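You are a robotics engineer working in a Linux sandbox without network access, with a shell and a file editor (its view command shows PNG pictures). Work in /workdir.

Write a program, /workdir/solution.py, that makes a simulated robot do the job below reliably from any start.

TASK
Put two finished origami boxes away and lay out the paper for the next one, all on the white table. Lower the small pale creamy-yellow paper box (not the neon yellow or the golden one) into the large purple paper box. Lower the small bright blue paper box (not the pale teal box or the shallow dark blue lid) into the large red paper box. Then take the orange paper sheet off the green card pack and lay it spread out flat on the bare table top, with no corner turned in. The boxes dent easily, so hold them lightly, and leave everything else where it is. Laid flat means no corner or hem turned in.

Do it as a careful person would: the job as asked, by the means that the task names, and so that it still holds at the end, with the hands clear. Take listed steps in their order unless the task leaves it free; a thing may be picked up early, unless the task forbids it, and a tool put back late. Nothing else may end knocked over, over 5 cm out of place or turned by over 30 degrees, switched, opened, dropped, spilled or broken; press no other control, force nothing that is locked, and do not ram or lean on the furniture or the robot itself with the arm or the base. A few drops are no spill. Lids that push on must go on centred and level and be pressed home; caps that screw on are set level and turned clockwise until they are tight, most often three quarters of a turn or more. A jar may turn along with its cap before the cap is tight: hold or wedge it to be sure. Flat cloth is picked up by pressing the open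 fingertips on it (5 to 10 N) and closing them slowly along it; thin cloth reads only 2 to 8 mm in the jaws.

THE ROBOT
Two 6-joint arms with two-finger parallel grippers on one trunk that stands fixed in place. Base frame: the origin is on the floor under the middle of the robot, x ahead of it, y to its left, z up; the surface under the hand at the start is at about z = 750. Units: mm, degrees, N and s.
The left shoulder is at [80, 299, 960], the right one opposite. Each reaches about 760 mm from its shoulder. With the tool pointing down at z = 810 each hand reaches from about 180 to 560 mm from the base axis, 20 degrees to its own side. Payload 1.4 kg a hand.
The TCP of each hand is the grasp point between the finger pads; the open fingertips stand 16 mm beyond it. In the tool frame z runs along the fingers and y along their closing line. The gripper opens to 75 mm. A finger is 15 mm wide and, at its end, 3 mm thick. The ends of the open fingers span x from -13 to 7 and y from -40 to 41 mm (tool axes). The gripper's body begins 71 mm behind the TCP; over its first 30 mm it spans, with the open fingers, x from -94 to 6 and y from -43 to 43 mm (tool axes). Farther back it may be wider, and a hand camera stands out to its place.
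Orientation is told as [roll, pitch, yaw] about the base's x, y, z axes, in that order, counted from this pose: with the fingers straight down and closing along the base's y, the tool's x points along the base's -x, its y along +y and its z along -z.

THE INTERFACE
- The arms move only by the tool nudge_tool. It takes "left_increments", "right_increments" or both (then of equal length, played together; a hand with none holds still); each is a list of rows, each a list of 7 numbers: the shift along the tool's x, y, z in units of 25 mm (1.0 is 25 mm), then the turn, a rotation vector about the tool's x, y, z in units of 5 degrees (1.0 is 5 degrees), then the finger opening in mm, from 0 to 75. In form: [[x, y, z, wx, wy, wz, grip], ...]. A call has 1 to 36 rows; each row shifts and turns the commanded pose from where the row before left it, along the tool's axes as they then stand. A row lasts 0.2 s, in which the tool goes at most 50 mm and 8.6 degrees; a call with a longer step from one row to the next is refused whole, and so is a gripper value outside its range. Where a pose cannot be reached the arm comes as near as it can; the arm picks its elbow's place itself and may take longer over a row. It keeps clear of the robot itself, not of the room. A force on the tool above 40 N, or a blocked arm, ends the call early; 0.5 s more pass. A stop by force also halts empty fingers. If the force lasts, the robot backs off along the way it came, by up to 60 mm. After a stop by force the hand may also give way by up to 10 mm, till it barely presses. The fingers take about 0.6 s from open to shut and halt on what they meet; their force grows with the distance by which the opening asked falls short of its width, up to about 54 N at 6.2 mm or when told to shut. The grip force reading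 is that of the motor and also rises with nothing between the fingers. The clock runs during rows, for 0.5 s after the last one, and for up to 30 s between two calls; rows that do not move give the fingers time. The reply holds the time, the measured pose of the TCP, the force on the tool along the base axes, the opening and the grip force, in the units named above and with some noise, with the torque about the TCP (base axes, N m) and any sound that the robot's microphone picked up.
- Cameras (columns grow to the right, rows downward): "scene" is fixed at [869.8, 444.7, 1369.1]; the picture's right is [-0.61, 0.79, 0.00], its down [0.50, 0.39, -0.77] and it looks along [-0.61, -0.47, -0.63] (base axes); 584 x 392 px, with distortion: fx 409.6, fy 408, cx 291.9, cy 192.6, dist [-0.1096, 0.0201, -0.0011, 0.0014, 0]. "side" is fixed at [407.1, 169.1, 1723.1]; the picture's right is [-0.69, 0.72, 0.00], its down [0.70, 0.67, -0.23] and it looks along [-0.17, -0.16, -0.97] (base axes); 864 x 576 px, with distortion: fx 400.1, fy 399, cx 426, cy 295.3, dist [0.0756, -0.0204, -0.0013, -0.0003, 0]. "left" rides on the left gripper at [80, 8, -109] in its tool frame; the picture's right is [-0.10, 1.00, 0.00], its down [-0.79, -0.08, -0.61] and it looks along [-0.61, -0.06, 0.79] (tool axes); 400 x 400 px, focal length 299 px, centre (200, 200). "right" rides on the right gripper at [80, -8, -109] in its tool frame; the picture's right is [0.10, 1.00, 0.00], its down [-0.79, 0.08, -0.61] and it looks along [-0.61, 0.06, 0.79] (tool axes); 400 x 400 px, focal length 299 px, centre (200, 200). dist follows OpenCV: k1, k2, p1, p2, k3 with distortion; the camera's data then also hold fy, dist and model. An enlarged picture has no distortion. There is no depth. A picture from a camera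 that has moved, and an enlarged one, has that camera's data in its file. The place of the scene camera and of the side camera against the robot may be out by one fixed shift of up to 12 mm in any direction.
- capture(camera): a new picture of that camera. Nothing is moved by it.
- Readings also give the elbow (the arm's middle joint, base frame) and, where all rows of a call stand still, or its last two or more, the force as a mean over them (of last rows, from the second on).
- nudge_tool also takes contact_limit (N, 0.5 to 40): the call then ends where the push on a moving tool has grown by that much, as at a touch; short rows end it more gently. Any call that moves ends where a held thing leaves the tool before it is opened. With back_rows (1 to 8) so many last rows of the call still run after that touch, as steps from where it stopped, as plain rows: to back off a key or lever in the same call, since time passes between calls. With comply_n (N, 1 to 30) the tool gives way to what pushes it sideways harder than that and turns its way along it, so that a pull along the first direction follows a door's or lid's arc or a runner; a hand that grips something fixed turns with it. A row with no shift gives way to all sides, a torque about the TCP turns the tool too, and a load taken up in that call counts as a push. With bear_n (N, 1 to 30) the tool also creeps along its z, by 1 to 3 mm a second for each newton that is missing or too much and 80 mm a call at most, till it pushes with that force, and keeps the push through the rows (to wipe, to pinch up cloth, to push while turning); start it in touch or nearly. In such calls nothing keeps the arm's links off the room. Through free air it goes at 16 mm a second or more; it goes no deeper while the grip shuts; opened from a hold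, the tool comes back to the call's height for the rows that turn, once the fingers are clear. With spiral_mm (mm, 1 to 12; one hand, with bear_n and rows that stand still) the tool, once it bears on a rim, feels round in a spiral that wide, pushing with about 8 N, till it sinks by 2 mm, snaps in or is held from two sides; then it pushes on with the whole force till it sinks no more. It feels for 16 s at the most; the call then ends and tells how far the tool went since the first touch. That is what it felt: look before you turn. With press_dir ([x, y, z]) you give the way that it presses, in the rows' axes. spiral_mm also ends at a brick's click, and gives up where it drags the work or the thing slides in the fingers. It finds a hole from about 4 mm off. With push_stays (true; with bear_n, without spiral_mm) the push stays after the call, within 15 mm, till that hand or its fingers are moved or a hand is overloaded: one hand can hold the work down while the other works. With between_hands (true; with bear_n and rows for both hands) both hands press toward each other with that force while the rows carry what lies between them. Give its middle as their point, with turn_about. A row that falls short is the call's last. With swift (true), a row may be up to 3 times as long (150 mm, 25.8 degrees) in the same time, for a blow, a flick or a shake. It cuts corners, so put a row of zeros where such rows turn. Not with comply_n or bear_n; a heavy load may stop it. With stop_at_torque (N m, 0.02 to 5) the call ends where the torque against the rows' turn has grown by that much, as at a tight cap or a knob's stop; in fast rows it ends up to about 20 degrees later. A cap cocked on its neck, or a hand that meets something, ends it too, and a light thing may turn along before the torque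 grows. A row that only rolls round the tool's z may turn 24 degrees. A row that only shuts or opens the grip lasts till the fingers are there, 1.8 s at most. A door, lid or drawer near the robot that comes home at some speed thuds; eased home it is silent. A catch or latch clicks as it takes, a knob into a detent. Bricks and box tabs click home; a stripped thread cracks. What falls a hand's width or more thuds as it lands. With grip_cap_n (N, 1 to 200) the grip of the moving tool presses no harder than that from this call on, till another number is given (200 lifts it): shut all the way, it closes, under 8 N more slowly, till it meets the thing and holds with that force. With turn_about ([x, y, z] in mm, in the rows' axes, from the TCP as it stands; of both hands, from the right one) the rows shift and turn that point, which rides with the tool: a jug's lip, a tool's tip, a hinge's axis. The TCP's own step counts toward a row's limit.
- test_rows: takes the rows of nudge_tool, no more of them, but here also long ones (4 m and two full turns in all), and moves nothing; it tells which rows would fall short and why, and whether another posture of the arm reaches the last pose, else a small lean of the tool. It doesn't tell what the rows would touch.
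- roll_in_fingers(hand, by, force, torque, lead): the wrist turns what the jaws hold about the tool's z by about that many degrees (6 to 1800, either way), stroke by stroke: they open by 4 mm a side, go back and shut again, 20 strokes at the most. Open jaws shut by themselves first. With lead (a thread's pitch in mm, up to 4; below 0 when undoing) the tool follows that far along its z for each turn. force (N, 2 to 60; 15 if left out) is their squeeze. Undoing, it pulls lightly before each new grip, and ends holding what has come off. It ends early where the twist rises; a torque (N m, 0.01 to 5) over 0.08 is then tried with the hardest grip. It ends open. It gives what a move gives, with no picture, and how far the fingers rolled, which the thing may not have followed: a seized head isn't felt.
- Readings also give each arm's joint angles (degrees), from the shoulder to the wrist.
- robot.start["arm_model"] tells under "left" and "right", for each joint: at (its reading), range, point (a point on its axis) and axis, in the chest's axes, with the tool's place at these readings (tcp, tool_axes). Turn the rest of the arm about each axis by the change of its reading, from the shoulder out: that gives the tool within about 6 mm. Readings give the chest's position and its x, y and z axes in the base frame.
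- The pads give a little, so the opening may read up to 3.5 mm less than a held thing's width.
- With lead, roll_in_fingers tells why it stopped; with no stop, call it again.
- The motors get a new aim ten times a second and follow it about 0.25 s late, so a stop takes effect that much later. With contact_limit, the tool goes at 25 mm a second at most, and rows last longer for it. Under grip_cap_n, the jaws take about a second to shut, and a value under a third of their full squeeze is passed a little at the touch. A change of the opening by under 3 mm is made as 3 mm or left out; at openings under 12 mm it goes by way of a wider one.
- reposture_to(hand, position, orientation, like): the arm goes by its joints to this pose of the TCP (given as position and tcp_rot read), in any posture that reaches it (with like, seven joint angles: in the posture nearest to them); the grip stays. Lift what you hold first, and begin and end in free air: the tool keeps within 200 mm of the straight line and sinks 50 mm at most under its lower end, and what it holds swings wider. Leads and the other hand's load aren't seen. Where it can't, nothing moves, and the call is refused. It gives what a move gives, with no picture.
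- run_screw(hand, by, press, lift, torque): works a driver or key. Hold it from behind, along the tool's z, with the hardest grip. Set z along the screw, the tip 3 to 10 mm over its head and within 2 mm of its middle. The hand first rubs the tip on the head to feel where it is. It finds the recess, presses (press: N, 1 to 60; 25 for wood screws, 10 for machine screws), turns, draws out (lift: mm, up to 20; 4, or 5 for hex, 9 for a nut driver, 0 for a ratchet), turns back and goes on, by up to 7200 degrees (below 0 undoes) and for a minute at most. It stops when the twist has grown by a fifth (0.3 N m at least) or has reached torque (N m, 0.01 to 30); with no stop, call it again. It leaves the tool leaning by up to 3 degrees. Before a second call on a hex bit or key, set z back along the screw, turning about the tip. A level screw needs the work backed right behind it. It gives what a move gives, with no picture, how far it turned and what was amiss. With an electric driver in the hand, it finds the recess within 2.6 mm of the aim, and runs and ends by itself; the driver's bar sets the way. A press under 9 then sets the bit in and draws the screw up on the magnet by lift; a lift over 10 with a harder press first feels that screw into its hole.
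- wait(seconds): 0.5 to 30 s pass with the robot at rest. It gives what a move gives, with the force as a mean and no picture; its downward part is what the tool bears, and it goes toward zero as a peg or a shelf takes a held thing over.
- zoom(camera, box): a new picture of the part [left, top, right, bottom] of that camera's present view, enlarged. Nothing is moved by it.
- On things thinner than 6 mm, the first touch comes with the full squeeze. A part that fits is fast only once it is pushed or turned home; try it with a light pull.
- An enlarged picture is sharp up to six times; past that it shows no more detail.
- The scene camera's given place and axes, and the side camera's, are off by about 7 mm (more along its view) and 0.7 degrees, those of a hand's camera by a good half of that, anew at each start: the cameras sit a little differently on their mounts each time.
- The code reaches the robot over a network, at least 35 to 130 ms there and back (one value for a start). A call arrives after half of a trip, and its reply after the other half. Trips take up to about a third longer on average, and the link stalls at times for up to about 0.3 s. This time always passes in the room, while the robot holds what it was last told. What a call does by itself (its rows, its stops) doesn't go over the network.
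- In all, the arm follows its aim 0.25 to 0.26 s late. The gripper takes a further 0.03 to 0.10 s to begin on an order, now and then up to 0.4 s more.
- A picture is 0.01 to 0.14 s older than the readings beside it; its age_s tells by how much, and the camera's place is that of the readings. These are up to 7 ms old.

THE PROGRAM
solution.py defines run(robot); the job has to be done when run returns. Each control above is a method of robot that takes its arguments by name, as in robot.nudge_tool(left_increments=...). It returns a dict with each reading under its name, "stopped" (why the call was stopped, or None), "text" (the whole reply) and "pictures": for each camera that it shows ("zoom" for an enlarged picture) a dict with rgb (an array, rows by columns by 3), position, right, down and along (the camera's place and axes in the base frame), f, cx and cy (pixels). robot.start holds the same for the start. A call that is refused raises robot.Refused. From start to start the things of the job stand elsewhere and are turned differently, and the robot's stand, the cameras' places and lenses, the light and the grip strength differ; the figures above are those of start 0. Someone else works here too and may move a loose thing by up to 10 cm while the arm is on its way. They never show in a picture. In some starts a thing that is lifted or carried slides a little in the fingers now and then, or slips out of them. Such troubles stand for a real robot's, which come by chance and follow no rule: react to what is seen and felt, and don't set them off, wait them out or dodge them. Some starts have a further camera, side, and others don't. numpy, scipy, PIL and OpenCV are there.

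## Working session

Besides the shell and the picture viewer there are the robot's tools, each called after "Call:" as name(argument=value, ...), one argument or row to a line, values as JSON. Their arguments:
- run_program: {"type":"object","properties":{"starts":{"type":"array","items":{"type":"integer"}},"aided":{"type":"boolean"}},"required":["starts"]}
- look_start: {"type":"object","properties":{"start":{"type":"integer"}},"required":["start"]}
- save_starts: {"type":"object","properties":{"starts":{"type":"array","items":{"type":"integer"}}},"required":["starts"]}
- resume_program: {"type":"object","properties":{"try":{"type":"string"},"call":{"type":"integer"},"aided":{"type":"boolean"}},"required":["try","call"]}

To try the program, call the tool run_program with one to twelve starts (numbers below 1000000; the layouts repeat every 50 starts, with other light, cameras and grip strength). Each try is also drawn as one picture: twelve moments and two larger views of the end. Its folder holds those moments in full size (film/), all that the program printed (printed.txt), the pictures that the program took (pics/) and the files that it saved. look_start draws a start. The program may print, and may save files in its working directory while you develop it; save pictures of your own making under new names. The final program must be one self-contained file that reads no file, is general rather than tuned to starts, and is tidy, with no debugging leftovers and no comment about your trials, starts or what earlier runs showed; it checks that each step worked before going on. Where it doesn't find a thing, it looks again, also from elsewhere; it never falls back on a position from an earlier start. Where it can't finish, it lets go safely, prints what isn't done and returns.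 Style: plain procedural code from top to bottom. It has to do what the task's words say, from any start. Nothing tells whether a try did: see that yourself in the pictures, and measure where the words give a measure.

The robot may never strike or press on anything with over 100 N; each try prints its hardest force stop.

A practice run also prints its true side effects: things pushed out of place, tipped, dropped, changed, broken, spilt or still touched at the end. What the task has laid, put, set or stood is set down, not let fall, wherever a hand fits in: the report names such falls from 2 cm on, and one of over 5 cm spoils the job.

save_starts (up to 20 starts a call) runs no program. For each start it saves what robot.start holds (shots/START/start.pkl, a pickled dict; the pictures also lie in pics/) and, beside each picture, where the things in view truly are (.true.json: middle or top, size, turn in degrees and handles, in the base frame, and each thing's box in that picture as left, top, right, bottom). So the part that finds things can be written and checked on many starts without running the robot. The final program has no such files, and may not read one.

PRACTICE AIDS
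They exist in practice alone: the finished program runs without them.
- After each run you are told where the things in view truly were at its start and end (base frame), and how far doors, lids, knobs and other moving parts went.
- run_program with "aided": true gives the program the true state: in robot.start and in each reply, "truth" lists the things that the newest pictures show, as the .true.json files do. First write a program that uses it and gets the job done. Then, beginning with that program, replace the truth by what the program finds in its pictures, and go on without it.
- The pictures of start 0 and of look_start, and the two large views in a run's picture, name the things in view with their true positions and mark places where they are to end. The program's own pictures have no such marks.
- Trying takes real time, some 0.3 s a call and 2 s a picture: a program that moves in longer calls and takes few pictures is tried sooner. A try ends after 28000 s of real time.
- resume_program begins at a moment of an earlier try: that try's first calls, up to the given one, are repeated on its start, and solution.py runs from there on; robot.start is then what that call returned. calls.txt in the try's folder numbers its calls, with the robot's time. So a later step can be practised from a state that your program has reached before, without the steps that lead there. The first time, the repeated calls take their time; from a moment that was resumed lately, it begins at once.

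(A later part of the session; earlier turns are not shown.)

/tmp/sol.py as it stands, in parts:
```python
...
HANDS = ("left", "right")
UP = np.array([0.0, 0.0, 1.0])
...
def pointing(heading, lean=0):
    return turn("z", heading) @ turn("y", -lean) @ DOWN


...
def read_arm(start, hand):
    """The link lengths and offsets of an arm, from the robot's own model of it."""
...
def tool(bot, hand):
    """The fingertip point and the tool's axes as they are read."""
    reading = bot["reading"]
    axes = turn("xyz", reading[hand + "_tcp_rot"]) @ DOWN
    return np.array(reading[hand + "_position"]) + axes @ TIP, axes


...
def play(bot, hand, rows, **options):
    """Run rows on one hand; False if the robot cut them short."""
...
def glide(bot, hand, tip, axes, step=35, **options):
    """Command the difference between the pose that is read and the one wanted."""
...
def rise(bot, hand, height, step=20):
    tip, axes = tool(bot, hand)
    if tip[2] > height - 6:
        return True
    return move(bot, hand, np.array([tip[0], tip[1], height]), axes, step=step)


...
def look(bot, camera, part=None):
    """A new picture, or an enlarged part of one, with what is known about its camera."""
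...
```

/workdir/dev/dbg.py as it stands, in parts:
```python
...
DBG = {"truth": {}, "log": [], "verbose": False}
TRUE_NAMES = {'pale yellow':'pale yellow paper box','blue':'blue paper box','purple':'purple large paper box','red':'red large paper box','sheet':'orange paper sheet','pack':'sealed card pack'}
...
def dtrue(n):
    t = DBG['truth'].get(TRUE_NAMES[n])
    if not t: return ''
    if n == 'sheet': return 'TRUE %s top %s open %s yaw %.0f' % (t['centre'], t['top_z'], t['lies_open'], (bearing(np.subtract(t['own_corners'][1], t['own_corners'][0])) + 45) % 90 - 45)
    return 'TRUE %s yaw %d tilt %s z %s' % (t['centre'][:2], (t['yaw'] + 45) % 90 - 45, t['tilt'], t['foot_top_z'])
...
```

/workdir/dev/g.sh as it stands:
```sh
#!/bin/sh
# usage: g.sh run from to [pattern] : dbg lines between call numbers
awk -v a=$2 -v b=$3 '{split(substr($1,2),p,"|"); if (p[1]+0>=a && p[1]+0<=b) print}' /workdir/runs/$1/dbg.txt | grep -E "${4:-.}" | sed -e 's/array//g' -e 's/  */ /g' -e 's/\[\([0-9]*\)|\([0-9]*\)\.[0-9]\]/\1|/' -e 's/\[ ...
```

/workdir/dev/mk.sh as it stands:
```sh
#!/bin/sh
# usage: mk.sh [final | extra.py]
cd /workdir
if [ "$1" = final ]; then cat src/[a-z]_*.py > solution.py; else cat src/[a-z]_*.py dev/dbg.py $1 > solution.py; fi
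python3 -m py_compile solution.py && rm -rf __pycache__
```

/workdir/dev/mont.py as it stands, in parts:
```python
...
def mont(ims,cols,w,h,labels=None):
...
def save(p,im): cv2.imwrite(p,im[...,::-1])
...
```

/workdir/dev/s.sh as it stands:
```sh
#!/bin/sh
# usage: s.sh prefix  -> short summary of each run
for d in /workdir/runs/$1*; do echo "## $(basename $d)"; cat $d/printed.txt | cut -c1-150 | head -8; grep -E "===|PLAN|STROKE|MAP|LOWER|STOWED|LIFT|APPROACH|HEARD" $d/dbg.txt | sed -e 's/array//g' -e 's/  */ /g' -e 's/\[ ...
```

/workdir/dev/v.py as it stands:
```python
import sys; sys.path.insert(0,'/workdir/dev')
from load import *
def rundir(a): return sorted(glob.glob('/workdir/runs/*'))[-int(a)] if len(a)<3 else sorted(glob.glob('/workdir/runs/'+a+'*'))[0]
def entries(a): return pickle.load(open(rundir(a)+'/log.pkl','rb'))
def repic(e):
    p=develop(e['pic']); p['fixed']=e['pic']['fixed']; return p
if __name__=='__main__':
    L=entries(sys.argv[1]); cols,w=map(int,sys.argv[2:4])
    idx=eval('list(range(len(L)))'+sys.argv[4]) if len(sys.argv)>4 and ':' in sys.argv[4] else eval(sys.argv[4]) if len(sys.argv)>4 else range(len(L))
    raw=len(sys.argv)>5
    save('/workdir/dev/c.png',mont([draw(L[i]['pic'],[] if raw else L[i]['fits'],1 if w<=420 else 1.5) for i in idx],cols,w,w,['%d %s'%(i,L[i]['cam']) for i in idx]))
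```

View /workdir/dev/c.png

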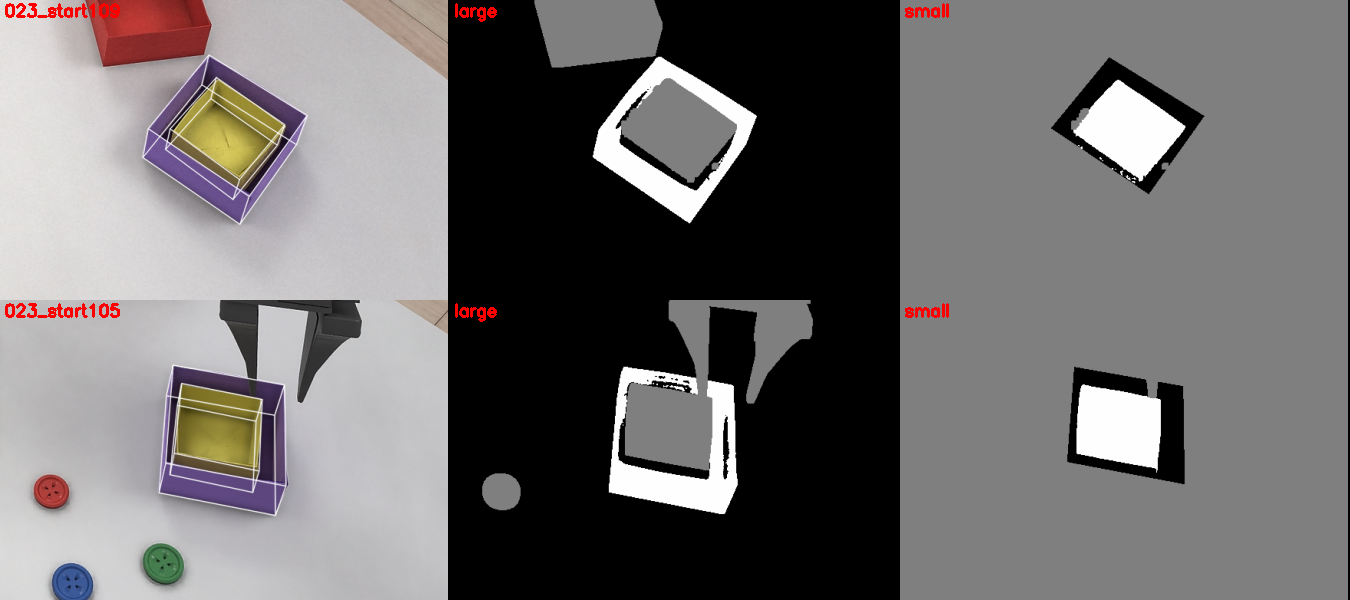

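```bash
cd /workdir && grep -c REACH runs/023_*/dbg.txt; grep -h REACH runs/023_start105/dbg.txt | head -3 | cut -c1-300; cat > dev/e10.py <<'EOF'

def dev_run(robot):
    start = robot.start
    bot = {"robot": robot, "reading": start, "things": {}, "arm": {h: read_arm(start, h) for h in HANDS}, "grip": {"left": 1.5, "right": 75.}, "mount": {h: np.zeros(3) for h in HANDS}}
    h = "left"
    def show(s): r = bot["reading"]; print(s, tool(bot, h)[0], r["left_tcp_rot"], r["left_force"], r["left_joint angles"], r["stopped"] and "STOP")
    show("start"); tip, axes = tool(bot, h); goal = np.array([680.8, 22, 800.9])
    for k in range(6):
        glide(bot, h, goal, axes, 8); show("glide")
    bot["reading"] = robot.wait(seconds=1); show("wait")
    for k in range(3):
        glide(bot, h, goal + UP * 40, axes, 8); show("up")
    for k in range(2):
        glide(bot, h, goal + UP * 60, axes, 20); show("up fast")
    print(bot["reading"]["text"])
EOF
sh dev/mk.sh dev/e10.py
```

```text
runs/023_start104/dbg.txt:0
runs/023_start105/dbg.txt:0
runs/023_start109/dbg.txt:0
runs/023_start111/dbg.txt:2
runs/023_start142/dbg.txt:0
runs/023_start146/dbg.txt:5
```

Call:
resume_program(
  try="023_start105",
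  call=79,
)

```text
start 105: the program ran to its end; ended at 147 s after 12 calls; force stops 1, the hardest at 40 N; side effects: box pale yellow is still touched; picture: runs/024_start105/film.png
truly, at the start (base frame, mm): pale yellow paper box middle [624.0, -297.0, 788.0], turned -110.0 degrees; purple large paper box middle [660.0, 17.0, 768.0], turned -11.0 degrees; blue paper box middle [600.0, -271.0, 763.0], turned -109.0 degrees; red large paper box middle [455.0, -37.0, 768.0], turned -178.0 degrees; orange paper sheet middle [233.0, -346.0, 763.0], its own corners [[226.0, -241.0, 763.0], [128.0, -354.0, 763.0], [241.0, -452.0, 763.0], [339.0, -339.0, 763.0]], 100% lying open; white craft table top [382.0, -382.0, 750.0], turned -135.0 degrees; sealed card pack middle [233.0, -346.0, 756.0], turned -135.0 degrees; pale green paper sheet middle [438.0, -438.0, 751.0], its own corners [[443.0, -332.0, 752.0], [332.0, -434.0, 754.0], [434.0, -544.0, 750.0], [544.0, -443.0, 750.0]], 100% lying open; pale teal paper box middle [582.0, -494.0, 788.0], turned -93.0 degrees; neon yellow paper box middle [642.0, -342.0, 763.0], turned -107.0 degrees; green paper box middle [549.0, -524.0, 763.0], turned -166.0 degrees; hot pink paper box middle [606.0, -452.0, 763.0], turned -152.0 degrees; golden yellow paper box middle [476.0, -592.0, 763.0], turned -180.0 degrees
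truly, at the end (base frame, mm): pale yellow paper box middle [650.0, 19.0, 827.0], turned -11.0 degrees; purple large paper box middle [660.0, 17.0, 768.0], turned -11.0 degrees; blue paper box middle [600.0, -271.0, 763.0], turned -109.0 degrees; red large paper box middle [455.0, -37.0, 768.0], turned -178.0 degrees; orange paper sheet middle [233.0, -346.0, 763.0], its own corners [[226.0, -241.0, 763.0], [128.0, -354.0, 763.0], [241.0, -452.0, 763.0], [339.0, -339.0, 763.0]], 100% lying open; white craft table top [382.0, -382.0, 750.0], turned -135.0 degrees; coat button middle [735.0, -28.0, 752.0], turned -64.0 degrees; coat button middle [689.0, -95.0, 752.0], turned -69.0 degrees; coat button middle [750.0, -85.0, 752.0], turned -85.0 degrees; eraser middle [806.0, -14.0, 756.0], turned -115.0 degrees; coat button middle [665.0, -155.0, 752.0], turned -106.0 degrees; coat button middle [728.0, -148.0, 752.0], turned -122.0 degrees; coat button middle [788.0, -131.0, 752.0], turned -101.0 degrees; sponge middle [898.0, 36.0, 766.0]; coat button middle [841.0, -113.0, 752.0], turned -117.0 degrees; coat button middle [721.0, -212.0, 752.0], turned -48.0 degrees
 [26.6, 71.0, 0.0, 38.0, 24.2, 102.0, 11.6] None
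glide [684.4  20.1 817.7] [-1.2, -49.3, -9.1] [4.2, -2.2, 0.2] [26.7, 71.4, 0.0, 38.5, 21.9, 102.1, 11.6] None
glide [678.8  24.5 796.6] [-0.1, -47.9, -9.5] [-4.1, 2.5, -0.5] [26.7, 71.9, 0.0, 41.4, 20.1, 102.5, 11.7] None
glide [685.2  20.4 808.1] [-0.7, -48.9, -9.2] [10.3, -5.9, 0.0] [26.7, 73.2, 0.0, 36.9, 22.2, 102.5, 11.7] None
glide [678.4  22.6 792.4] [-0.4, -47.1, -9.7] [5.5, -2.7, -0.9] [26.7, 73.5, 0.0, 38.7, 21.9, 101.9, 11.7] None
glide [677.   24.  791.2] [-0.3, -47.0, -9.7] [-3.3, 2.0, -1.3] [26.6, 72.8, 0.0, 40.3, 21.0, 101.9, 11.7] None
glide [684.8  18.7 816.1] [-1.4, -49.3, -9.0] [-11.0, 4.5, 1.3] [26.7, 72.0, 0.0, 37.8, 22.0, 102.0, 11.7] None
wait [685.4  18.6 816.9] [-1.4, -49.4, -9.0] [-5.4, 2.7, -0.1] [26.7, 71.9, 0.0, 37.8, 21.9, 102.0, 11.7] None
up [681.5  21.2 844.8] [-0.6, -48.5, -9.5] [-10.4, 5.5, 0.2] [26.7, 70.5, 0.0, 33.6, 28.6, 102.2, 11.6] None
up [680.7  23.  838.1] [-0.4, -47.9, -9.6] [6.4, -3.8, 0.0] [26.6, 71.0, 0.0, 33.7, 28.6, 102.1, 11.6] None
up [680.5  21.6 843.9] [-0.5, -48.1, -9.6] [-7.2, 3.4, -1.7] [26.7, 70.6, 0.0, 33.3, 29.1, 102.2, 11.6] None
up fast [681.5  22.  862.8] [-0.7, -48.5, -9.3] [-14.8, 7.8, -1.5] [26.6, 70.5, 0.0, 29.5, 32.6, 102.2, 11.7] None
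The left hand stopped: stopped in row 2 (left hand): the force on the tool passed its limit at 40 N (the readings are from after the stop); the commanded pose is now the measured one
up fast [667.3  27.7 823.7] [1.3, -43.6, -10.9] [14.3, -7.0, -0.7] [26.8, 72.5, 0.0, 31.4, 33.9, 102.2, 11.7] STOP
time_s: 146.6
left_position: [654.3, 29.8, 833.2]
left_tcp_rot: [1.3, -43.6, -10.9]
left_force: [14.3, -7.0, -0.7]
left_moment: [0.08, 0.12, 0.01]
left_grip_width: 2.2
left_grip_force: 8.8
left_joint angles: [26.8, 72.5, 0.0, 31.4, 33.9, 102.2, 11.7]
left_elbow: [303.0, 178.0, 1038.9]
right_position: [254.7, -436.9, 1059.0]
right_tcp_rot: [0.5, -13.1, -19.6]
right_force: [0.2, 0.3, 1.0]
right_moment: [-0.01, -0.01, 0.02]
right_grip_width: 26.0
right_grip_force: 0.1
right_joint angles: [-35.1, -6.8, 0.0, 91.8, 82.6, 86.0, -15.2]
right_elbow: [51.0, -293.1, 1221.9]
left joints allow a turn about the tool's z of: [130.0, -100.0]
chest position: [0.1, -0.1, 960.0]
chest axes: [[1.0, 0.0, 0.0], [0.0, 1.0, 0.0], [0.0, 0.0, 1.0]]
stops so far: 1, the hardest at 40 N
stopped in row 2 (left hand): the force on the tool passed its limit at 40 N (the readings are from after the stop); the commanded pose is now the measured one
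```

```bash
cd /workdir && dev/g.sh 023_start142 158 175 "move|drag|follow|sight|STOP" 150; echo; dev/s.sh 023_start111 | tail -1 | tr ';' '\n' | grep -E "MAP|STROKE" | cut -c1-100 | head -24; grep -h REACH runs/023_start111/dbg.txt runs/023_start146/dbg.txt | cut -c1-160
```

```text
159| move r [234.6 -213.8 832.5] err [1.2 0.5 1.4] [-0.1 -0. 0.3] 
160| follow #51 sheet [201.3 -307.4 761.2] yaw -39 up [0.5 -1.] m 0.88 s 0.75 TRUE [198.0, -311.0, 763.0] top 763.0 open 1.0 yaw -41
161| move r [233.8 -265.4 806.2] err [-0.7 1. -1.7] [-0.2 -0.1 -0.1] 
162| move r [233.8 -265.4 778.2] err [0.3 -0.2 0.6] [0.1 -0.2 -0.1] 
166| drag [237.5 -316.2 762.4] at [235.2 -265. 764.1] [0.1, 0.9, -89.9] [-0.3, 0.0, 1.1]
167| move r [235.2 -265. 810.] err [-3.3 0.5 -4.] [0.9 -0. 0.] 
168| move r [232. -264.5 860.] err [-1.5 0.2 0.8] [-0.1 0. 0.1] 
169| move r [260. -440. 1040.] err [1.4 0.1 3.2] [0.4 -0.7 0.2] 
173| sight #55 scene sheet [110. -579.7 750.] yaw -9 up [-3. 0.2] m 0.94 s 0.99 TRUE [111.0, -576.0, 753.0] top 759.0 open 1.0 yaw -10 | pack [199.9 -
173| sight #55 side sheet [114.3 -568.6 750.] yaw -10 up [-2.4 0.7] m 0.98 s 0.71 TRUE [111.0, -576.0, 753.0] top 759.0 open 1.0 yaw -10 | pack [199.9
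175| move r [152.4 -537.3 820.] err [0.1 -0.8 0.5] [0.2 0.1 0.4] 

88|117 MAP clear False room -75.0 best 24.0
88|117 STROKE ('right', -90, ([ 233.2, -356.7, 762.5]), ([ 257.5, -341.9, 762.5]), 4)
91|126 STROKE ('right', -90, ([ 233.4, -336.2, 758.3]), ([ 257.7, -321.4, 758.3]), 4)
105|150 MAP clear False room -75.0 best 28.5
105|150 STROKE ('right', -90, ([ 230.1, -315.1, 762.5]), ([ 251.6, -345.3, 762.5]), 5)
108|157 STROKE ('right', -90, ([ 229.6, -298.4, 762.5]), ([ 251.2, -328.7, 762.5]), 5)
123|183 MAP clear False room -75.0 best 24.0
123|183 STROKE ('right', -90, ([ 224.2, -351.4, 759.1]), ([ 240.8, -318.2, 759.1]), 5)
126|190 STROKE ('right', -90, ([ 226.5, -327.8, 758.3]), ([ 243.1, -294.6, 758.3]), 5)
139|214 MAP clear False room -75.0 best 24.0
139|214 STROKE ('right', -90, ([ 228.5, -353.3, 758. ]), ([ 252.6, -338.3, 758. ]), 4)
142|222 STROKE ('right', -90, ([ 229.9, -303.4, 760.5]), ([ 249.5, -308. , 760.5]), 3)
157|247 MAP clear False room -75.0 best 24.0
157|247 STROKE ('right', -90, ([ 246.1, -333.2, 755.7]), ([ 223.1, -361. , 755.7]), 5)
160|254 STROKE ('right', -90, ([ 251. , -309.4, 758.8]), ([ 228.1, -337.1, 758.8]), 5)
176|281 MAP clear False room -75.0 best 28.5
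176|281 STROKE ('right', -90, ([ 231.5, -350.5, 758.5]), ([ 241.3, -323.8, 758.5]), 4)
179|289 STROKE ('right', -90, ([ 224.1, -340. , 761.4]), ([ 245.1, -299.2, 761.4]), 6)
192|313 MAP clear False room -75.0 best 28.5
192|313 STROKE ('right', -90, ([ 238.9, -323. , 756.4]), ([ 223.3, -356.6, 756.4]), 5)
195|321 STROKE ('right', -90, ([ 243.6, -301.9, 760.3]), ([ 227.9, -335.5, 760.3]), 5)
211|349 MAP clear False room -75.0 best 24.0
211|349 STROKE ('right', -90, ([ 231.4, -346.4, 758.7]), ([ 241. , -319.7, 758.7]), 4)
214|357 STROKE ('right', -90, ([ 223.5, -336.6, 761.5]), ([ 251.4, -301.3, 761.5]), 6)
[238|405.0] REACH right hand out of reach, approached as far as the arm can row 4 (row 4: the arm would meet the robot's body; short by 1.0 mm and 0.0 degrees)
[239|406.4] REACH right hand out of reach, approached as far as the arm can row 1 (row 1: the arm would meet the robot's body; short by 1.0 mm and 0.0 degrees)
[245|359.3] REACH left hand out of reach, approached as far as the arm can row 8 (row 8: the arm would meet the robot's body; short by 10.0 mm and 3.0 degrees)
[246|362.9] REACH left hand out of reach, approached as far as the arm can row 1 (row 1: the arm would meet the robot's body; short by 3.0 mm and 1.0 degrees)
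[247|363.7] REACH left hand out of reach, approached as far as the arm can row 1 (row 1: the arm would meet the robot's body; short by 3.0 mm and 1.0 degrees)
[248|364.5] REACH left hand out of reach, approached as far as the arm can row 2 (row 2: the arm would meet the robot's body; short by 9.0 mm and 2.0 degrees)
[251|368.2] REACH left hand out of reach, approached as far as the arm can row 4 (row 4: the arm would meet the robot's body; short by 4.0 mm and 1.0 degrees)
```

```bash
cd /workdir && sed -n '160,170p' runs/023_start142/calls.txt; ls runs/023_start142/film; python3 - <<'EOF'
import sys; sys.path.insert(0,'dev')
from v import *
L=entries('023_start142')
save('dev/c.png',mont([L[i]['pic']['rgb'] for i in (49,51,54,56)],4,340,340,['49','51','54','56']))
for i in (51,52): print(L[i]['n'],L[i]['reading']['right_joint angles'],L[i]['reading']['right_position'])
EOF
```

```text
160 251.3 s capture
161 254.3 s nudge_tool
162 256.1 s nudge_tool
163 258.8 s nudge_tool
164 261.4 s nudge_tool
165 264.1 s nudge_tool
166 265.5 s nudge_tool
167 268.3 s nudge_tool
168 270.2 s nudge_tool
169 274.4 s nudge_tool
170 274.6 s capture
00_0s.png
01_33s.png
02_51s.png
03_74s.png
04_95s.png
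05_122s.png
06_150s.png
07_171s.png
08_214s.png
09_243s.png
10_275s.png
11_318s.png
160 [14.7, -12.4, 0.0, 146.6, 45.7, 90.1, 105.0] [235.8, -210.3, 849.9]
170 [-34.6, -6.6, 0.0, 91.8, 82.4, 87.2, -14.0] [255.4, -437.6, 1058.1]
```

View /workdir/dev/c.png

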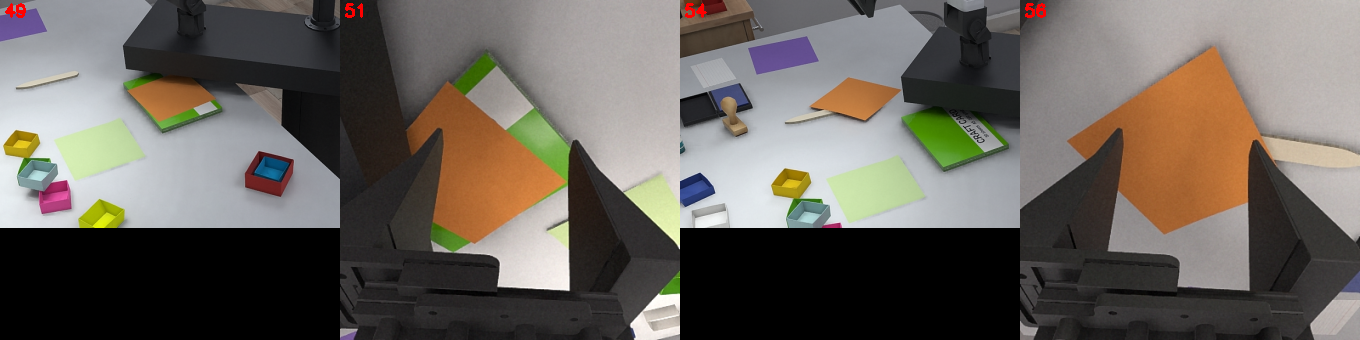

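```bash
cd /workdir && cat > dev/e10.py <<'EOF'

def dev_run(robot):
    start = robot.start
    bot = {"robot": robot, "reading": start, "things": {}, "arm": {h: read_arm(start, h) for h in HANDS}, "grip": {"left": 26, "right": 16.}, "mount": {h: np.zeros(3) for h in HANDS}}
    h = "right"
    def show(s):
        r = bot["reading"]; look(bot, "scene", [100, 40, 320, 190]); print(s, tool(bot, h)[0], r[h+"_tcp_rot"], r[h+"_force"], r[h+"_moment"], r[h+"_joint angles"], r["stopped"] and "STOP", dtrue("sheet"))
    show("start")
    for k in range(3):
        play(bot, h, [[0.0] * 6 + [16.]] * 10, bear_n=2); show("bear"); look(bot, h)
    tip, axes = tool(bot, h)
    glide(bot, h, np.array([237.5, -316.2, tip[2]]), axes, 12, bear_n=2); show("drag"); look(bot, h)
    print(bot["reading"]["text"][-400:])
    bot["reading"] = robot.wait(seconds=1); show("wait")
    rise(bot, h, 810, 8); show("up"); look(bot, h)
EOF
sh dev/mk.sh dev/e10.py
```

```text
(no output)
```

Call:
resume_program(
  try="023_start142",
  call=162,
  aided=true,
)

```text
start 142: the program ran to its end; ended at 280 s after 19 calls; force stops 1, the hardest at 40 N; side effects: none; picture: runs/025_start142/film.png
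truly, at the start (base frame, mm): pale yellow paper box middle [589.0, -262.0, 788.0], turned -110.0 degrees; purple large paper box middle [655.0, 140.0, 768.0], turned 25.0 degrees; blue paper box middle [565.0, -235.0, 763.0], turned -109.0 degrees; red large paper box middle [421.0, -30.0, 768.0], turned 81.0 degrees; orange paper sheet middle [198.0, -311.0, 763.0], its own corners [[191.0, -205.0, 763.0], [92.0, -319.0, 763.0], [205.0, -417.0, 763.0], [304.0, -304.0, 763.0]], 100% lying open; white craft table top [346.0, -346.0, 750.0], turned -135.0 degrees; sealed card pack middle [198.0, -311.0, 756.0], turned -135.0 degrees; pale green paper sheet middle [403.0, -403.0, 751.0], its own corners [[407.0, -297.0, 752.0], [297.0, -398.0, 754.0], [398.0, -509.0, 750.0], [509.0, -407.0, 750.0]], 100% lying open; pale teal paper box middle [546.0, -459.0, 788.0], turned -93.0 degrees; green paper box middle [514.0, -489.0, 763.0], turned -166.0 degrees; hot pink paper box middle [571.0, -416.0, 763.0], turned -152.0 degrees; golden yellow paper box middle [440.0, -557.0, 763.0], turned -180.0 degrees; neon yellow paper box middle [606.0, -307.0, 763.0], turned -107.0 degrees; bone folder middle [194.0, -626.0, 753.0], turned -51.0 degrees; coat button middle [629.0, -120.0, 752.0], turned -106.0 degrees
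truly, at the end (base frame, mm): pale yellow paper box middle [650.0, 144.0, 764.0], turned 22.0 degrees; purple large paper box middle [647.0, 145.0, 768.0], turned 21.0 degrees; blue paper box middle [414.0, -30.0, 764.0], turned -11.0 degrees; red large paper box middle [420.0, -33.0, 768.0], turned 82.0 degrees; orange paper sheet middle [199.0, -355.0, 763.0], its own corners [[193.0, -249.0, 763.0], [93.0, -361.0, 763.0], [205.0, -460.0, 762.0], [305.0, -349.0, 762.0]], 100% lying open; white craft table top [346.0, -346.0, 750.0], turned -135.0 degrees; sealed card pack middle [198.0, -311.0, 756.0], turned -135.0 degrees; pale green paper sheet middle [403.0, -403.0, 751.0], its own corners [[407.0, -297.0, 752.0], [297.0, -398.0, 754.0], [398.0, -509.0, 750.0], [509.0, -407.0, 750.0]], 100% lying open; bone folder middle [194.0, -626.0, 753.0], turned -51.0 degrees; golden yellow paper box middle [440.0, -557.0, 763.0], turned -180.0 degrees; green paper box middle [514.0, -489.0, 763.0], turned -166.0 degrees; pale teal paper box middle [546.0, -459.0, 788.0], turned -93.0 degrees; hot pink paper box middle [571.0, -416.0, 763.0], turned -152.0 degrees; neon yellow paper box middle [606.0, -307.0, 763.0], turned -107.0 degrees; coat button middle [629.0, -120.0, 752.0], turned -106.0 degrees
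start [ 234.4 -265.7  779. ] [-0.1, -0.2, -89.9] [-0.1, 1.7, 2.6] [-0.04, 0.03, -0.05] [-1.9, -2.8, 0.0, 154.9, 28.0, 90.2, 88.0] None TRUE [198.0, -311.0, 763.0] top 763.0 open 1.0 yaw -41
bear [ 233.5 -265.6  769.4] [-0.2, -0.2, -89.9] [0.1, 1.7, 1.2] [-0.04, 0.07, -0.02] [-2.0, -0.3, 0.0, 155.9, 24.6, 90.2, 88.0] None TRUE [198.0, -311.0, 763.0] top 763.0 open 1.0 yaw -41
The right hand stopped: stopped in row 10 (right hand): the force on the tool passed its limit at 40 N (the readings are from after the stop); the commanded pose is now the measured one
bear [ 234.4 -265.2  763.8] [0.0, -0.1, -89.9] [-0.5, 0.2, 0.6] [-0.01, 0.02, -0.04] [-1.9, 1.3, 0.0, 156.4, 22.4, 90.1, 88.0] STOP TRUE [198.0, -311.0, 763.0] top 763.0 open 1.0 yaw -41
bear [ 234.7 -264.3  763.5] [0.1, 0.2, -89.8] [-1.7, 0.1, 5.8] [-0.07, 0.16, -0.02] [-2.0, 1.5, 0.0, 156.4, 22.0, 89.8, 87.9] None TRUE [199.0, -310.0, 763.0] top 763.0 open 1.0 yaw -41
drag [ 237.4 -309.7  763.3] [0.5, 1.8, -90.0] [-1.0, 2.6, 3.0] [0.09, 0.01, -0.06] [-17.7, 3.9, 0.0, 154.3, 21.9, 88.1, 72.2] None TRUE [201.0, -352.0, 763.0] top 763.0 open 1.0 yaw -42
orce: [-1.0, 2.6, 3.0]
right_moment: [0.09, 0.01, -0.06]
right_grip_width: 16.2
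right_grip_force: 0.1
right_joint angles: [-17.7, 3.9, 0.0, 154.3, 21.9, 88.1, 72.2]
right_elbow: [96.0, -312.1, 1223.0]
right joints allow a turn about the tool's z of: [20.0, -200.0]
chest position: [-0.1, 0.0, 960.2]
chest axes: [[1.0, 0.0, 0.0], [0.0, 1.0, 0.0], [0.0, 0.0, 1.0]]
stops so far: 1, the hardest at 40 N
wait [ 237.4 -309.8  763.3] [0.5, 1.8, -90.0] [-0.9, 2.2, 3.5] [0.07, -0.01, -0.04] [-17.7, 3.9, 0.0, 154.3, 21.9, 88.2, 72.2] None TRUE [201.0, -352.0, 763.0] top 763.0 open 1.0 yaw -42
up [ 236.  -312.4  810.2] [0.1, 0.9, -90.0] [-0.6, 0.1, -4.2] [-0.03, 0.0, 0.0] [-17.8, -7.3, 0.0, 149.2, 38.2, 89.1, 72.2] None TRUE [199.0, -355.0, 763.0] top 763.0 open 1.0 yaw -42
```

```bash
cd /workdir && cat > dev/e10.py <<'EOF'

def dev_run(robot):
    start = robot.start
    bot = {"robot": robot, "reading": start, "things": {}, "arm": {h: read_arm(start, h) for h in HANDS}, "grip": {"left": 26, "right": 16.}, "mount": {h: np.zeros(3) for h in HANDS}}
    h = "right"
    def show(s):
        r = bot["reading"]; print(s, "%.1f" % tool(bot, h)[0][2], r[h+"_force"][2], "STOP" if r["stopped"] else "", end=" | ")
    play(bot, h, [[0, 0, 1 / 25, 0, 0, 0, 16.]] * 11); show("s")
    for k in range(16):
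        play(bot, h, [[0, 0, 0.7 / 25, 0, 0, 0, 16.], [0.0] * 6 + [16.], [0.0] * 6 + [16.]]); show(k)
    print()
    for push in (1, 1, 2, 2, 1, 2):
        play(bot, h, [[0, 0, -2 / 25, 0, 0, 0, 16.]] * 5); show("up")
        for k in range(8):
            play(bot, h, [[0.0] * 6 + [16.]] * 5, bear_n=push); show("b%d" % push)
        look(bot, "scene", [100, 40, 320, 190]); print(dtrue("sheet"))
EOF
sh dev/mk.sh dev/e10.py
```

```text
(no output)
```

Call:
resume_program(
  try="023_start142",
  call=162,
  aided=true,
)

```text
start 142: the program ran to its end; ended at 369 s after 77 calls; force stops 1, the hardest at 40 N; side effects: sheet orange is still touched; picture: runs/026_start142/film.png
truly, at the start (base frame, mm): pale yellow paper box middle [589.0, -262.0, 788.0], turned -110.0 degrees; purple large paper box middle [655.0, 140.0, 768.0], turned 25.0 degrees; blue paper box middle [565.0, -235.0, 763.0], turned -109.0 degrees; red large paper box middle [421.0, -30.0, 768.0], turned 81.0 degrees; orange paper sheet middle [198.0, -311.0, 763.0], its own corners [[191.0, -205.0, 763.0], [92.0, -319.0, 763.0], [205.0, -417.0, 763.0], [304.0, -304.0, 763.0]], 100% lying open; white craft table top [346.0, -346.0, 750.0], turned -135.0 degrees; sealed card pack middle [198.0, -311.0, 756.0], turned -135.0 degrees; pale green paper sheet middle [403.0, -403.0, 751.0], its own corners [[407.0, -297.0, 752.0], [297.0, -398.0, 754.0], [398.0, -509.0, 750.0], [509.0, -407.0, 750.0]], 100% lying open; pale teal paper box middle [546.0, -459.0, 788.0], turned -93.0 degrees; green paper box middle [514.0, -489.0, 763.0], turned -166.0 degrees; hot pink paper box middle [571.0, -416.0, 763.0], turned -152.0 degrees; golden yellow paper box middle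 [440.0, -557.0, 763.0], turned -180.0 degrees; neon yellow paper box middle [606.0, -307.0, 763.0], turned -107.0 degrees; bone folder middle [194.0, -626.0, 753.0], turned -51.0 degrees; coat button middle [629.0, -120.0, 752.0], turned -106.0 degrees
truly, at the end (base frame, mm): pale yellow paper box middle [650.0, 144.0, 764.0], turned 22.0 degrees; purple large paper box middle [647.0, 145.0, 768.0], turned 21.0 degrees; blue paper box middle [414.0, -30.0, 764.0], turned -11.0 degrees; red large paper box middle [420.0, -33.0, 768.0], turned 82.0 degrees; orange paper sheet middle [199.0, -306.0, 764.0], its own corners [[192.0, -200.0, 763.0], [93.0, -313.0, 763.0], [206.0, -412.0, 763.0], [304.0, -299.0, 763.0]], 100% lying open; white craft table top [346.0, -346.0, 750.0], turned -135.0 degrees; sealed card pack middle [198.0, -311.0, 756.0], turned -135.0 degrees; pale green paper sheet middle [403.0, -403.0, 751.0], its own corners [[407.0, -297.0, 752.0], [297.0, -398.0, 754.0], [398.0, -509.0, 750.0], [509.0, -407.0, 750.0]], 100% lying open; golden yellow paper box middle [440.0, -557.0, 763.0], turned -180.0 degrees; green paper box middle [514.0, -489.0, 763.0], turned -166.0 degrees; bone folder middle [194.0, -626.0, 753.0], turned -51.0 degrees; pale teal paper box middle [546.0, -459.0, 788.0], turned -93.0 degrees; hot pink paper box middle [571.0, -416.0, 763.0], turned -152.0 degrees; neon yellow paper box middle [606.0, -307.0, 763.0], turned -107.0 degrees; coat button middle [629.0, -120.0, 752.0], turned -106.0 degrees
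s 766.8 2.1  | 0 766.0 2.1  | 1 765.7 1.0  | 2 765.1 1.7  | 3 764.0 1.7  | 4 764.0 2.1  | 5 763.1 2.1  | The right hand stopped: stopped in row 3 (right hand): the force on the tool passed its limit at 40 N (the readings are from after the stop); the commanded pose is now the measured one
6 764.2 1.7 STOP | 7 763.9 2.2  | 8 763.7 3.0  | 9 763.5 5.4  | 10 763.5 5.0  | 11 763.4 6.9  | 12 763.1 9.5  | 13 763.2 9.0  | 14 763.1 10.9  | 15 763.0 13.4  | 
up 765.2 -4.0  | b1 765.4 1.4  | b1 764.3 2.5  | b1 763.4 4.4  | b1 763.4 5.5  | b1 763.4 4.4  | b1 763.4 5.4  | b1 763.4 3.3  | b1 763.4 5.1  | TRUE [201.0, -307.0, 764.0] top 766.0 open 1.0 yaw -43
up 769.1 -2.0  | b1 768.6 1.0  | b1 767.2 1.0  | b1 765.2 1.7  | b1 764.0 1.7  | b1 763.4 4.2  | b1 763.4 4.8  | b1 763.4 4.3  | b1 763.4 5.6  | TRUE [200.0, -307.0, 764.0] top 766.0 open 1.0 yaw -42
up 768.5 -2.9  | b2 767.2 2.2  | b2 764.0 2.1  | b2 763.5 3.7  | b2 763.5 5.3  | b2 763.4 6.7  | b2 763.5 4.8  | b2 763.4 7.0  | b2 763.4 6.7  | TRUE [200.0, -307.0, 764.0] top 766.0 open 1.0 yaw -42
up 767.8 -2.5  | b2 766.4 3.5  | b2 763.5 4.4  | b2 763.4 5.3  | b2 763.4 4.7  | b2 763.4 5.1  | b2 763.4 6.4  | b2 763.4 6.2  | b2 763.4 5.9  | TRUE [200.0, -306.0, 764.0] top 766.0 open 1.0 yaw -42
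up 767.6 -2.6  | b1 767.6 0.1  | b1 766.6 1.0  | b1 764.2 1.5  | b1 763.2 2.1  | b1 763.2 4.9  | b1 763.2 4.3  | b1 763.2 4.5  | b1 763.2 5.0  | TRUE [198.0, -307.0, 764.0] top 766.0 open 1.0 yaw -41
up 767.6 -2.1  | b2 766.5 2.6  | b2 763.4 3.7  | b2 763.4 3.7  | b2 763.4 5.2  | b2 763.4 4.5  | b2 763.3 6.1  | b2 763.3 7.5  | b2 763.3 6.5  | TRUE [199.0, -306.0, 764.0] top 766.0 open 1.0 yaw -41
```

```bash
cd /workdir && cat > dev/e10.py <<'EOF'

def dev_run(robot):
    start = robot.start
    bot = {"robot": robot, "reading": start, "things": {}, "arm": {h: read_arm(start, h) for h in HANDS}, "grip": {"left": 26, "right": 16.}, "mount": {h: np.zeros(3) for h in HANDS}}
    h = "right"; axes = pointing(-90); rng = np.random.default_rng(1)
    def state():
        look(bot, "scene", [100, 40, 320, 190]); t = DBG["truth"][TRUE_NAMES["sheet"]]; return np.array(t["centre"]), t["top_z"]
    c, _ = state()
    for k in range(30):
        g = (16., 30., 8.)[k // 10]; bot["grip"][h] = g
        p = np.array([238 + rng.uniform(-4, 8), -285 + rng.uniform(-16, 16), 769])
        glide(bot, h, p, axes, 15); ok = True
        for j in range(2): ok = ok and play(bot, h, [[0.0] * 6 + [g]] * 8, bear_n=2)
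        t = tool(bot, h)[0]; F = bot["reading"][h + "_force"][2]
        glide(bot, h, t + UP * 14, axes, 10)
        c2, top = state(); print(g, t, F, "" if ok else "STOP", c2 - c, top); c = c2
EOF
sh dev/mk.sh dev/e10.py
```

```text
(no output)
```

Call:
resume_program(
  try="023_start142",
  call=162,
  aided=true,
)

```text
start 142: the program ran to its end; ended at 486 s after 151 calls; force stops 1, the hardest at 40 N; side effects: none; picture: runs/027_start142/film.png
truly, at the start (base frame, mm): pale yellow paper box middle [589.0, -262.0, 788.0], turned -110.0 degrees; purple large paper box middle [655.0, 140.0, 768.0], turned 25.0 degrees; blue paper box middle [565.0, -235.0, 763.0], turned -109.0 degrees; red large paper box middle [421.0, -30.0, 768.0], turned 81.0 degrees; orange paper sheet middle [198.0, -311.0, 763.0], its own corners [[191.0, -205.0, 763.0], [92.0, -319.0, 763.0], [205.0, -417.0, 763.0], [304.0, -304.0, 763.0]], 100% lying open; white craft table top [346.0, -346.0, 750.0], turned -135.0 degrees; sealed card pack middle [198.0, -311.0, 756.0], turned -135.0 degrees; pale green paper sheet middle [403.0, -403.0, 751.0], its own corners [[407.0, -297.0, 752.0], [297.0, -398.0, 754.0], [398.0, -509.0, 750.0], [509.0, -407.0, 750.0]], 100% lying open; pale teal paper box middle [546.0, -459.0, 788.0], turned -93.0 degrees; green paper box middle [514.0, -489.0, 763.0], turned -166.0 degrees; hot pink paper box middle [571.0, -416.0, 763.0], turned -152.0 degrees; golden yellow paper box middle [440.0, -557.0, 763.0], turned -180.0 degrees; neon yellow paper box middle [606.0, -307.0, 763.0], turned -107.0 degrees; bone folder middle [194.0, -626.0, 753.0], turned -51.0 degrees; coat button middle [629.0, -120.0, 752.0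], turned -106.0 degrees
truly, at the end (base frame, mm): pale yellow paper box middle [650.0, 144.0, 764.0], turned 22.0 degrees; purple large paper box middle [647.0, 145.0, 768.0], turned 21.0 degrees; blue paper box middle [414.0, -30.0, 764.0], turned -11.0 degrees; red large paper box middle [420.0, -33.0, 768.0], turned 82.0 degrees; orange paper sheet middle [186.0, -302.0, 763.0], its own corners [[166.0, -197.0, 763.0], [82.0, -322.0, 763.0], [207.0, -406.0, 763.0], [291.0, -281.0, 763.0]], 100% lying open; white craft table top [346.0, -346.0, 750.0], turned -135.0 degrees; sealed card pack middle [198.0, -311.0, 756.0], turned -135.0 degrees; pale green paper sheet middle [403.0, -403.0, 751.0], its own corners [[407.0, -297.0, 752.0], [297.0, -398.0, 754.0], [398.0, -509.0, 750.0], [509.0, -407.0, 750.0]], 100% lying open; golden yellow paper box middle [440.0, -557.0, 763.0], turned -180.0 degrees; green paper box middle [514.0, -489.0, 763.0], turned -166.0 degrees; pale teal paper box middle [546.0, -459.0, 788.0], turned -93.0 degrees; bone folder middle [194.0, -626.0, 753.0], turned -51.0 degrees; hot pink paper box middle [571.0, -416.0, 763.0], turned -152.0 degrees; neon yellow paper box middle [606.0, -307.0, 763.0], turned -107.0 degrees; coat button middle [629.0, -120.0, 752.0], turned -106.0 degrees
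16.0 [ 239.7 -268.8  763.3] 7.2  [1. 1. 0.] 763.0
16.0 [ 241.1 -269.9  763.6] 5.1  [-2.  0.  0.] 763.0
16.0 [ 242.9 -289.3  763.5] 4.7  [0. 0. 0.] 763.0
16.0 [ 249.7 -289.4  763.3] 8.9  [-1.  0.  0.] 763.0
16.0 [ 246.  -300.6  763.4] 4.6  [-1.  0.  0.] 763.0
16.0 [ 247.9 -285.   763.4] 4.7  [0. 0. 0.] 763.0
16.0 [ 243.3 -276.   762.7] 5.7  [-1.  2.  0.] 764.0
16.0 [ 245.1 -287.8  763.4] 6.5  [-1.  0.  0.] 764.0
16.0 [ 241.  -288.   763.2] 5.1  [0. 0. 0.] 764.0
16.0 [ 242.2 -293.8  763.4] 6.7  [-1.  0.  0.] 764.0
30.0 [ 246.9 -293.   763.4] 5.6  [0. 1. 0.] 764.0
30.0 [ 244.3 -270.4  762.6] 5.7  [ 4. -4.  0.] 764.0
30.0 [ 251.6 -277.7  763.5] 8.2  [0. 0. 0.] 764.0
The right hand stopped: stopped in row 5 (right hand): the force on the tool passed its limit at 40 N (the readings are from after the stop); the commanded pose is now the measured one
30.0 [ 245.7 -293.5  763.9] -1.0 STOP [0. 0. 0.] 764.0
30.0 [ 242.3 -271.5  763.5] 5.5  [0. 0. 0.] 764.0
30.0 [ 246.5 -297.3  763.5] 5.3  [0. 1. 0.] 764.0
30.0 [ 247.8 -276.7  763.3] 6.2  [0. 0. 0.] 764.0
30.0 [ 246.5 -271.6  763.3] 6.8  [0. 0. 0.] 764.0
30.0 [ 239.5 -284.4  763.6] 5.6  [-1.  0.  0.] 764.0
30.0 [ 244.2 -299.6  763.5] 6.7  [-1.  0.  0.] 764.0
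8.0 [ 245.9 -275.4  763.6] 5.6  [0. 0. 0.] 764.0
8.0 [ 246.5 -293.5  763.1] 5.2  [0. 0. 0.] 764.0
8.0 [ 248.7 -285.8  763.3] 4.9  [-1.  1.  0.] 764.0
8.0 [ 245.6 -278.   763.3] 4.0  [-1.  0.  0.] 764.0
8.0 [ 241.2 -276.6  762.6] 5.8  [-3.  7.  0.] 764.0
8.0 [ 247.6 -276.4  763.4] 5.6  [0. 0. 0.] 764.0
8.0 [ 243.7 -275.   763.4] 4.5  [0. 0. 0.] 764.0
8.0 [ 240.7 -299.1  763.2] 5.7  [0. 0. 0.] 764.0
8.0 [ 250.6 -273.6  762.9] 7.1  [-2.  0.  0.] 764.0
8.0 [ 249.9 -285.8  763.4] 3.8  [-1.  0.  0.] 764.0
```

```bash
cd /workdir && dev/g.sh 023_start109 150 400 "MAP|STROKE|sight.*scene" 150 | sed -e 's/| pack.*//' -e 's/up \[[^]]*\]//' | awk '/STROKE/{c++; if(c%2==1) next} {print}' | cut -c1-125 | head -36
```

```text
157| sight #53 scene sheet [175. -236.1 762.5] yaw -41  m 0.93 s 0.95 TRUE [198.0, -240.0, 763.0] top 763.0 open 1.0 yaw -41 
157| MAP clear False room -75.0 best 24.0
160| STROKE ('right', 90, ([224.6, -186.6, 765.]), ([232.2, -288.1, 765.]), 10)
180| sight #58 scene sheet [169.9 -347.7 755.] yaw -37  m 0.96 s 0.93 TRUE [201.0, -345.0, 760.0] top 764.0 open 1.0 yaw -38 
180| MAP clear False room -70.5 best 28.5
183| STROKE ('right', -90, ([234.1, -391.9, 756.8]), ([314.1, -509.5, 756.8]), 16)
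203| sight #63 scene sheet [257.3 -467.5 750.1] yaw -39  m 0.96 s 1.00 TRUE [280.0, -465.0, 750.0] top 751.0 open 1.0 yaw -38
203| MAP clear False room 6.0 best 33.0
206| STROKE ('right', -90, ([277.4, -471.5, 752.5]), ([350.5, -623.9, 752.5]), 18)
226| sight #68 scene sheet [335.3 -622.1 750.] yaw -41  m 0.91 s 0.99 TRUE [356.0, -613.0, 750.0] top 751.0 open 1.0 yaw -40 
226| MAP clear False room 6.0 best 28.5
229| STROKE ('right', -90, ([352.4, -621.9, 752.9]), ([264.4, -449.1, 752.9]), 21)
246| sight #73 scene sheet [236.3 -432.9 751.7] yaw -44  m 0.95 s 1.00 TRUE [259.0, -433.0, 750.0] top 751.0 open 1.0 yaw -41
246| MAP clear False room 6.0 best 37.5
249| STROKE ('right', -90, ([259.1, -446.2, 751.8]), ([271.8, -445.9, 751.8]), 2)
272| sight #79 scene sheet [249.4 -432.7 751.3] yaw -43  m 0.94 s 0.99 TRUE [272.0, -432.0, 750.0] top 751.0 open 1.0 yaw -41
272| MAP clear False room 6.0 best 37.5
272| STROKE ('right', -90, ([249.4, -432.7, 751.3]), ([330.8, -621.5, 751.3]), 22)
296| sight #84 scene sheet [335.8 -630.3 750.] yaw -34  m 0.91 s 1.00 TRUE [356.0, -621.0, 750.0] top 751.0 open 1.0 yaw -34 
296| MAP clear False room 6.0 best 24.0
296| STROKE ('right', -90, ([335.8, -630.3, 750.]), ([238.1, -454.3, 750.]), 21)
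318| sight #89 scene sheet [227.1 -439.4 752.] yaw -37  m 0.96 s 1.00 TRUE [250.0, -439.0, 750.0] top 751.0 open 1.0 yaw -35 
318| MAP clear False room 6.0 best 28.5
318| STROKE ('right', -90, ([252.3, -435.9, 752.]), ([264.9, -434.1, 752.]), 2)
340| sight #94 scene sheet [241.5 -440.4 751.5] yaw -38  m 0.96 s 1.00 TRUE [264.0, -440.0, 750.0] top 751.0 open 1.0 yaw -36
340| MAP clear False room 6.0 best 28.5
340| STROKE ('right', -90, ([241.5, -440.4, 751.5]), ([341. , -620.3, 751.5]), 22)
365| sight #99 scene sheet [347.1 -627.6 750.] yaw -37  m 0.93 s 0.99 TRUE [367.0, -619.0, 750.0] top 751.0 open 1.0 yaw -36 
365| MAP clear False room 6.0 best 24.0
365| STROKE ('right', -90, ([347.1, -627.6, 750.]), ([245.5, -462.5, 750.]), 21)
```

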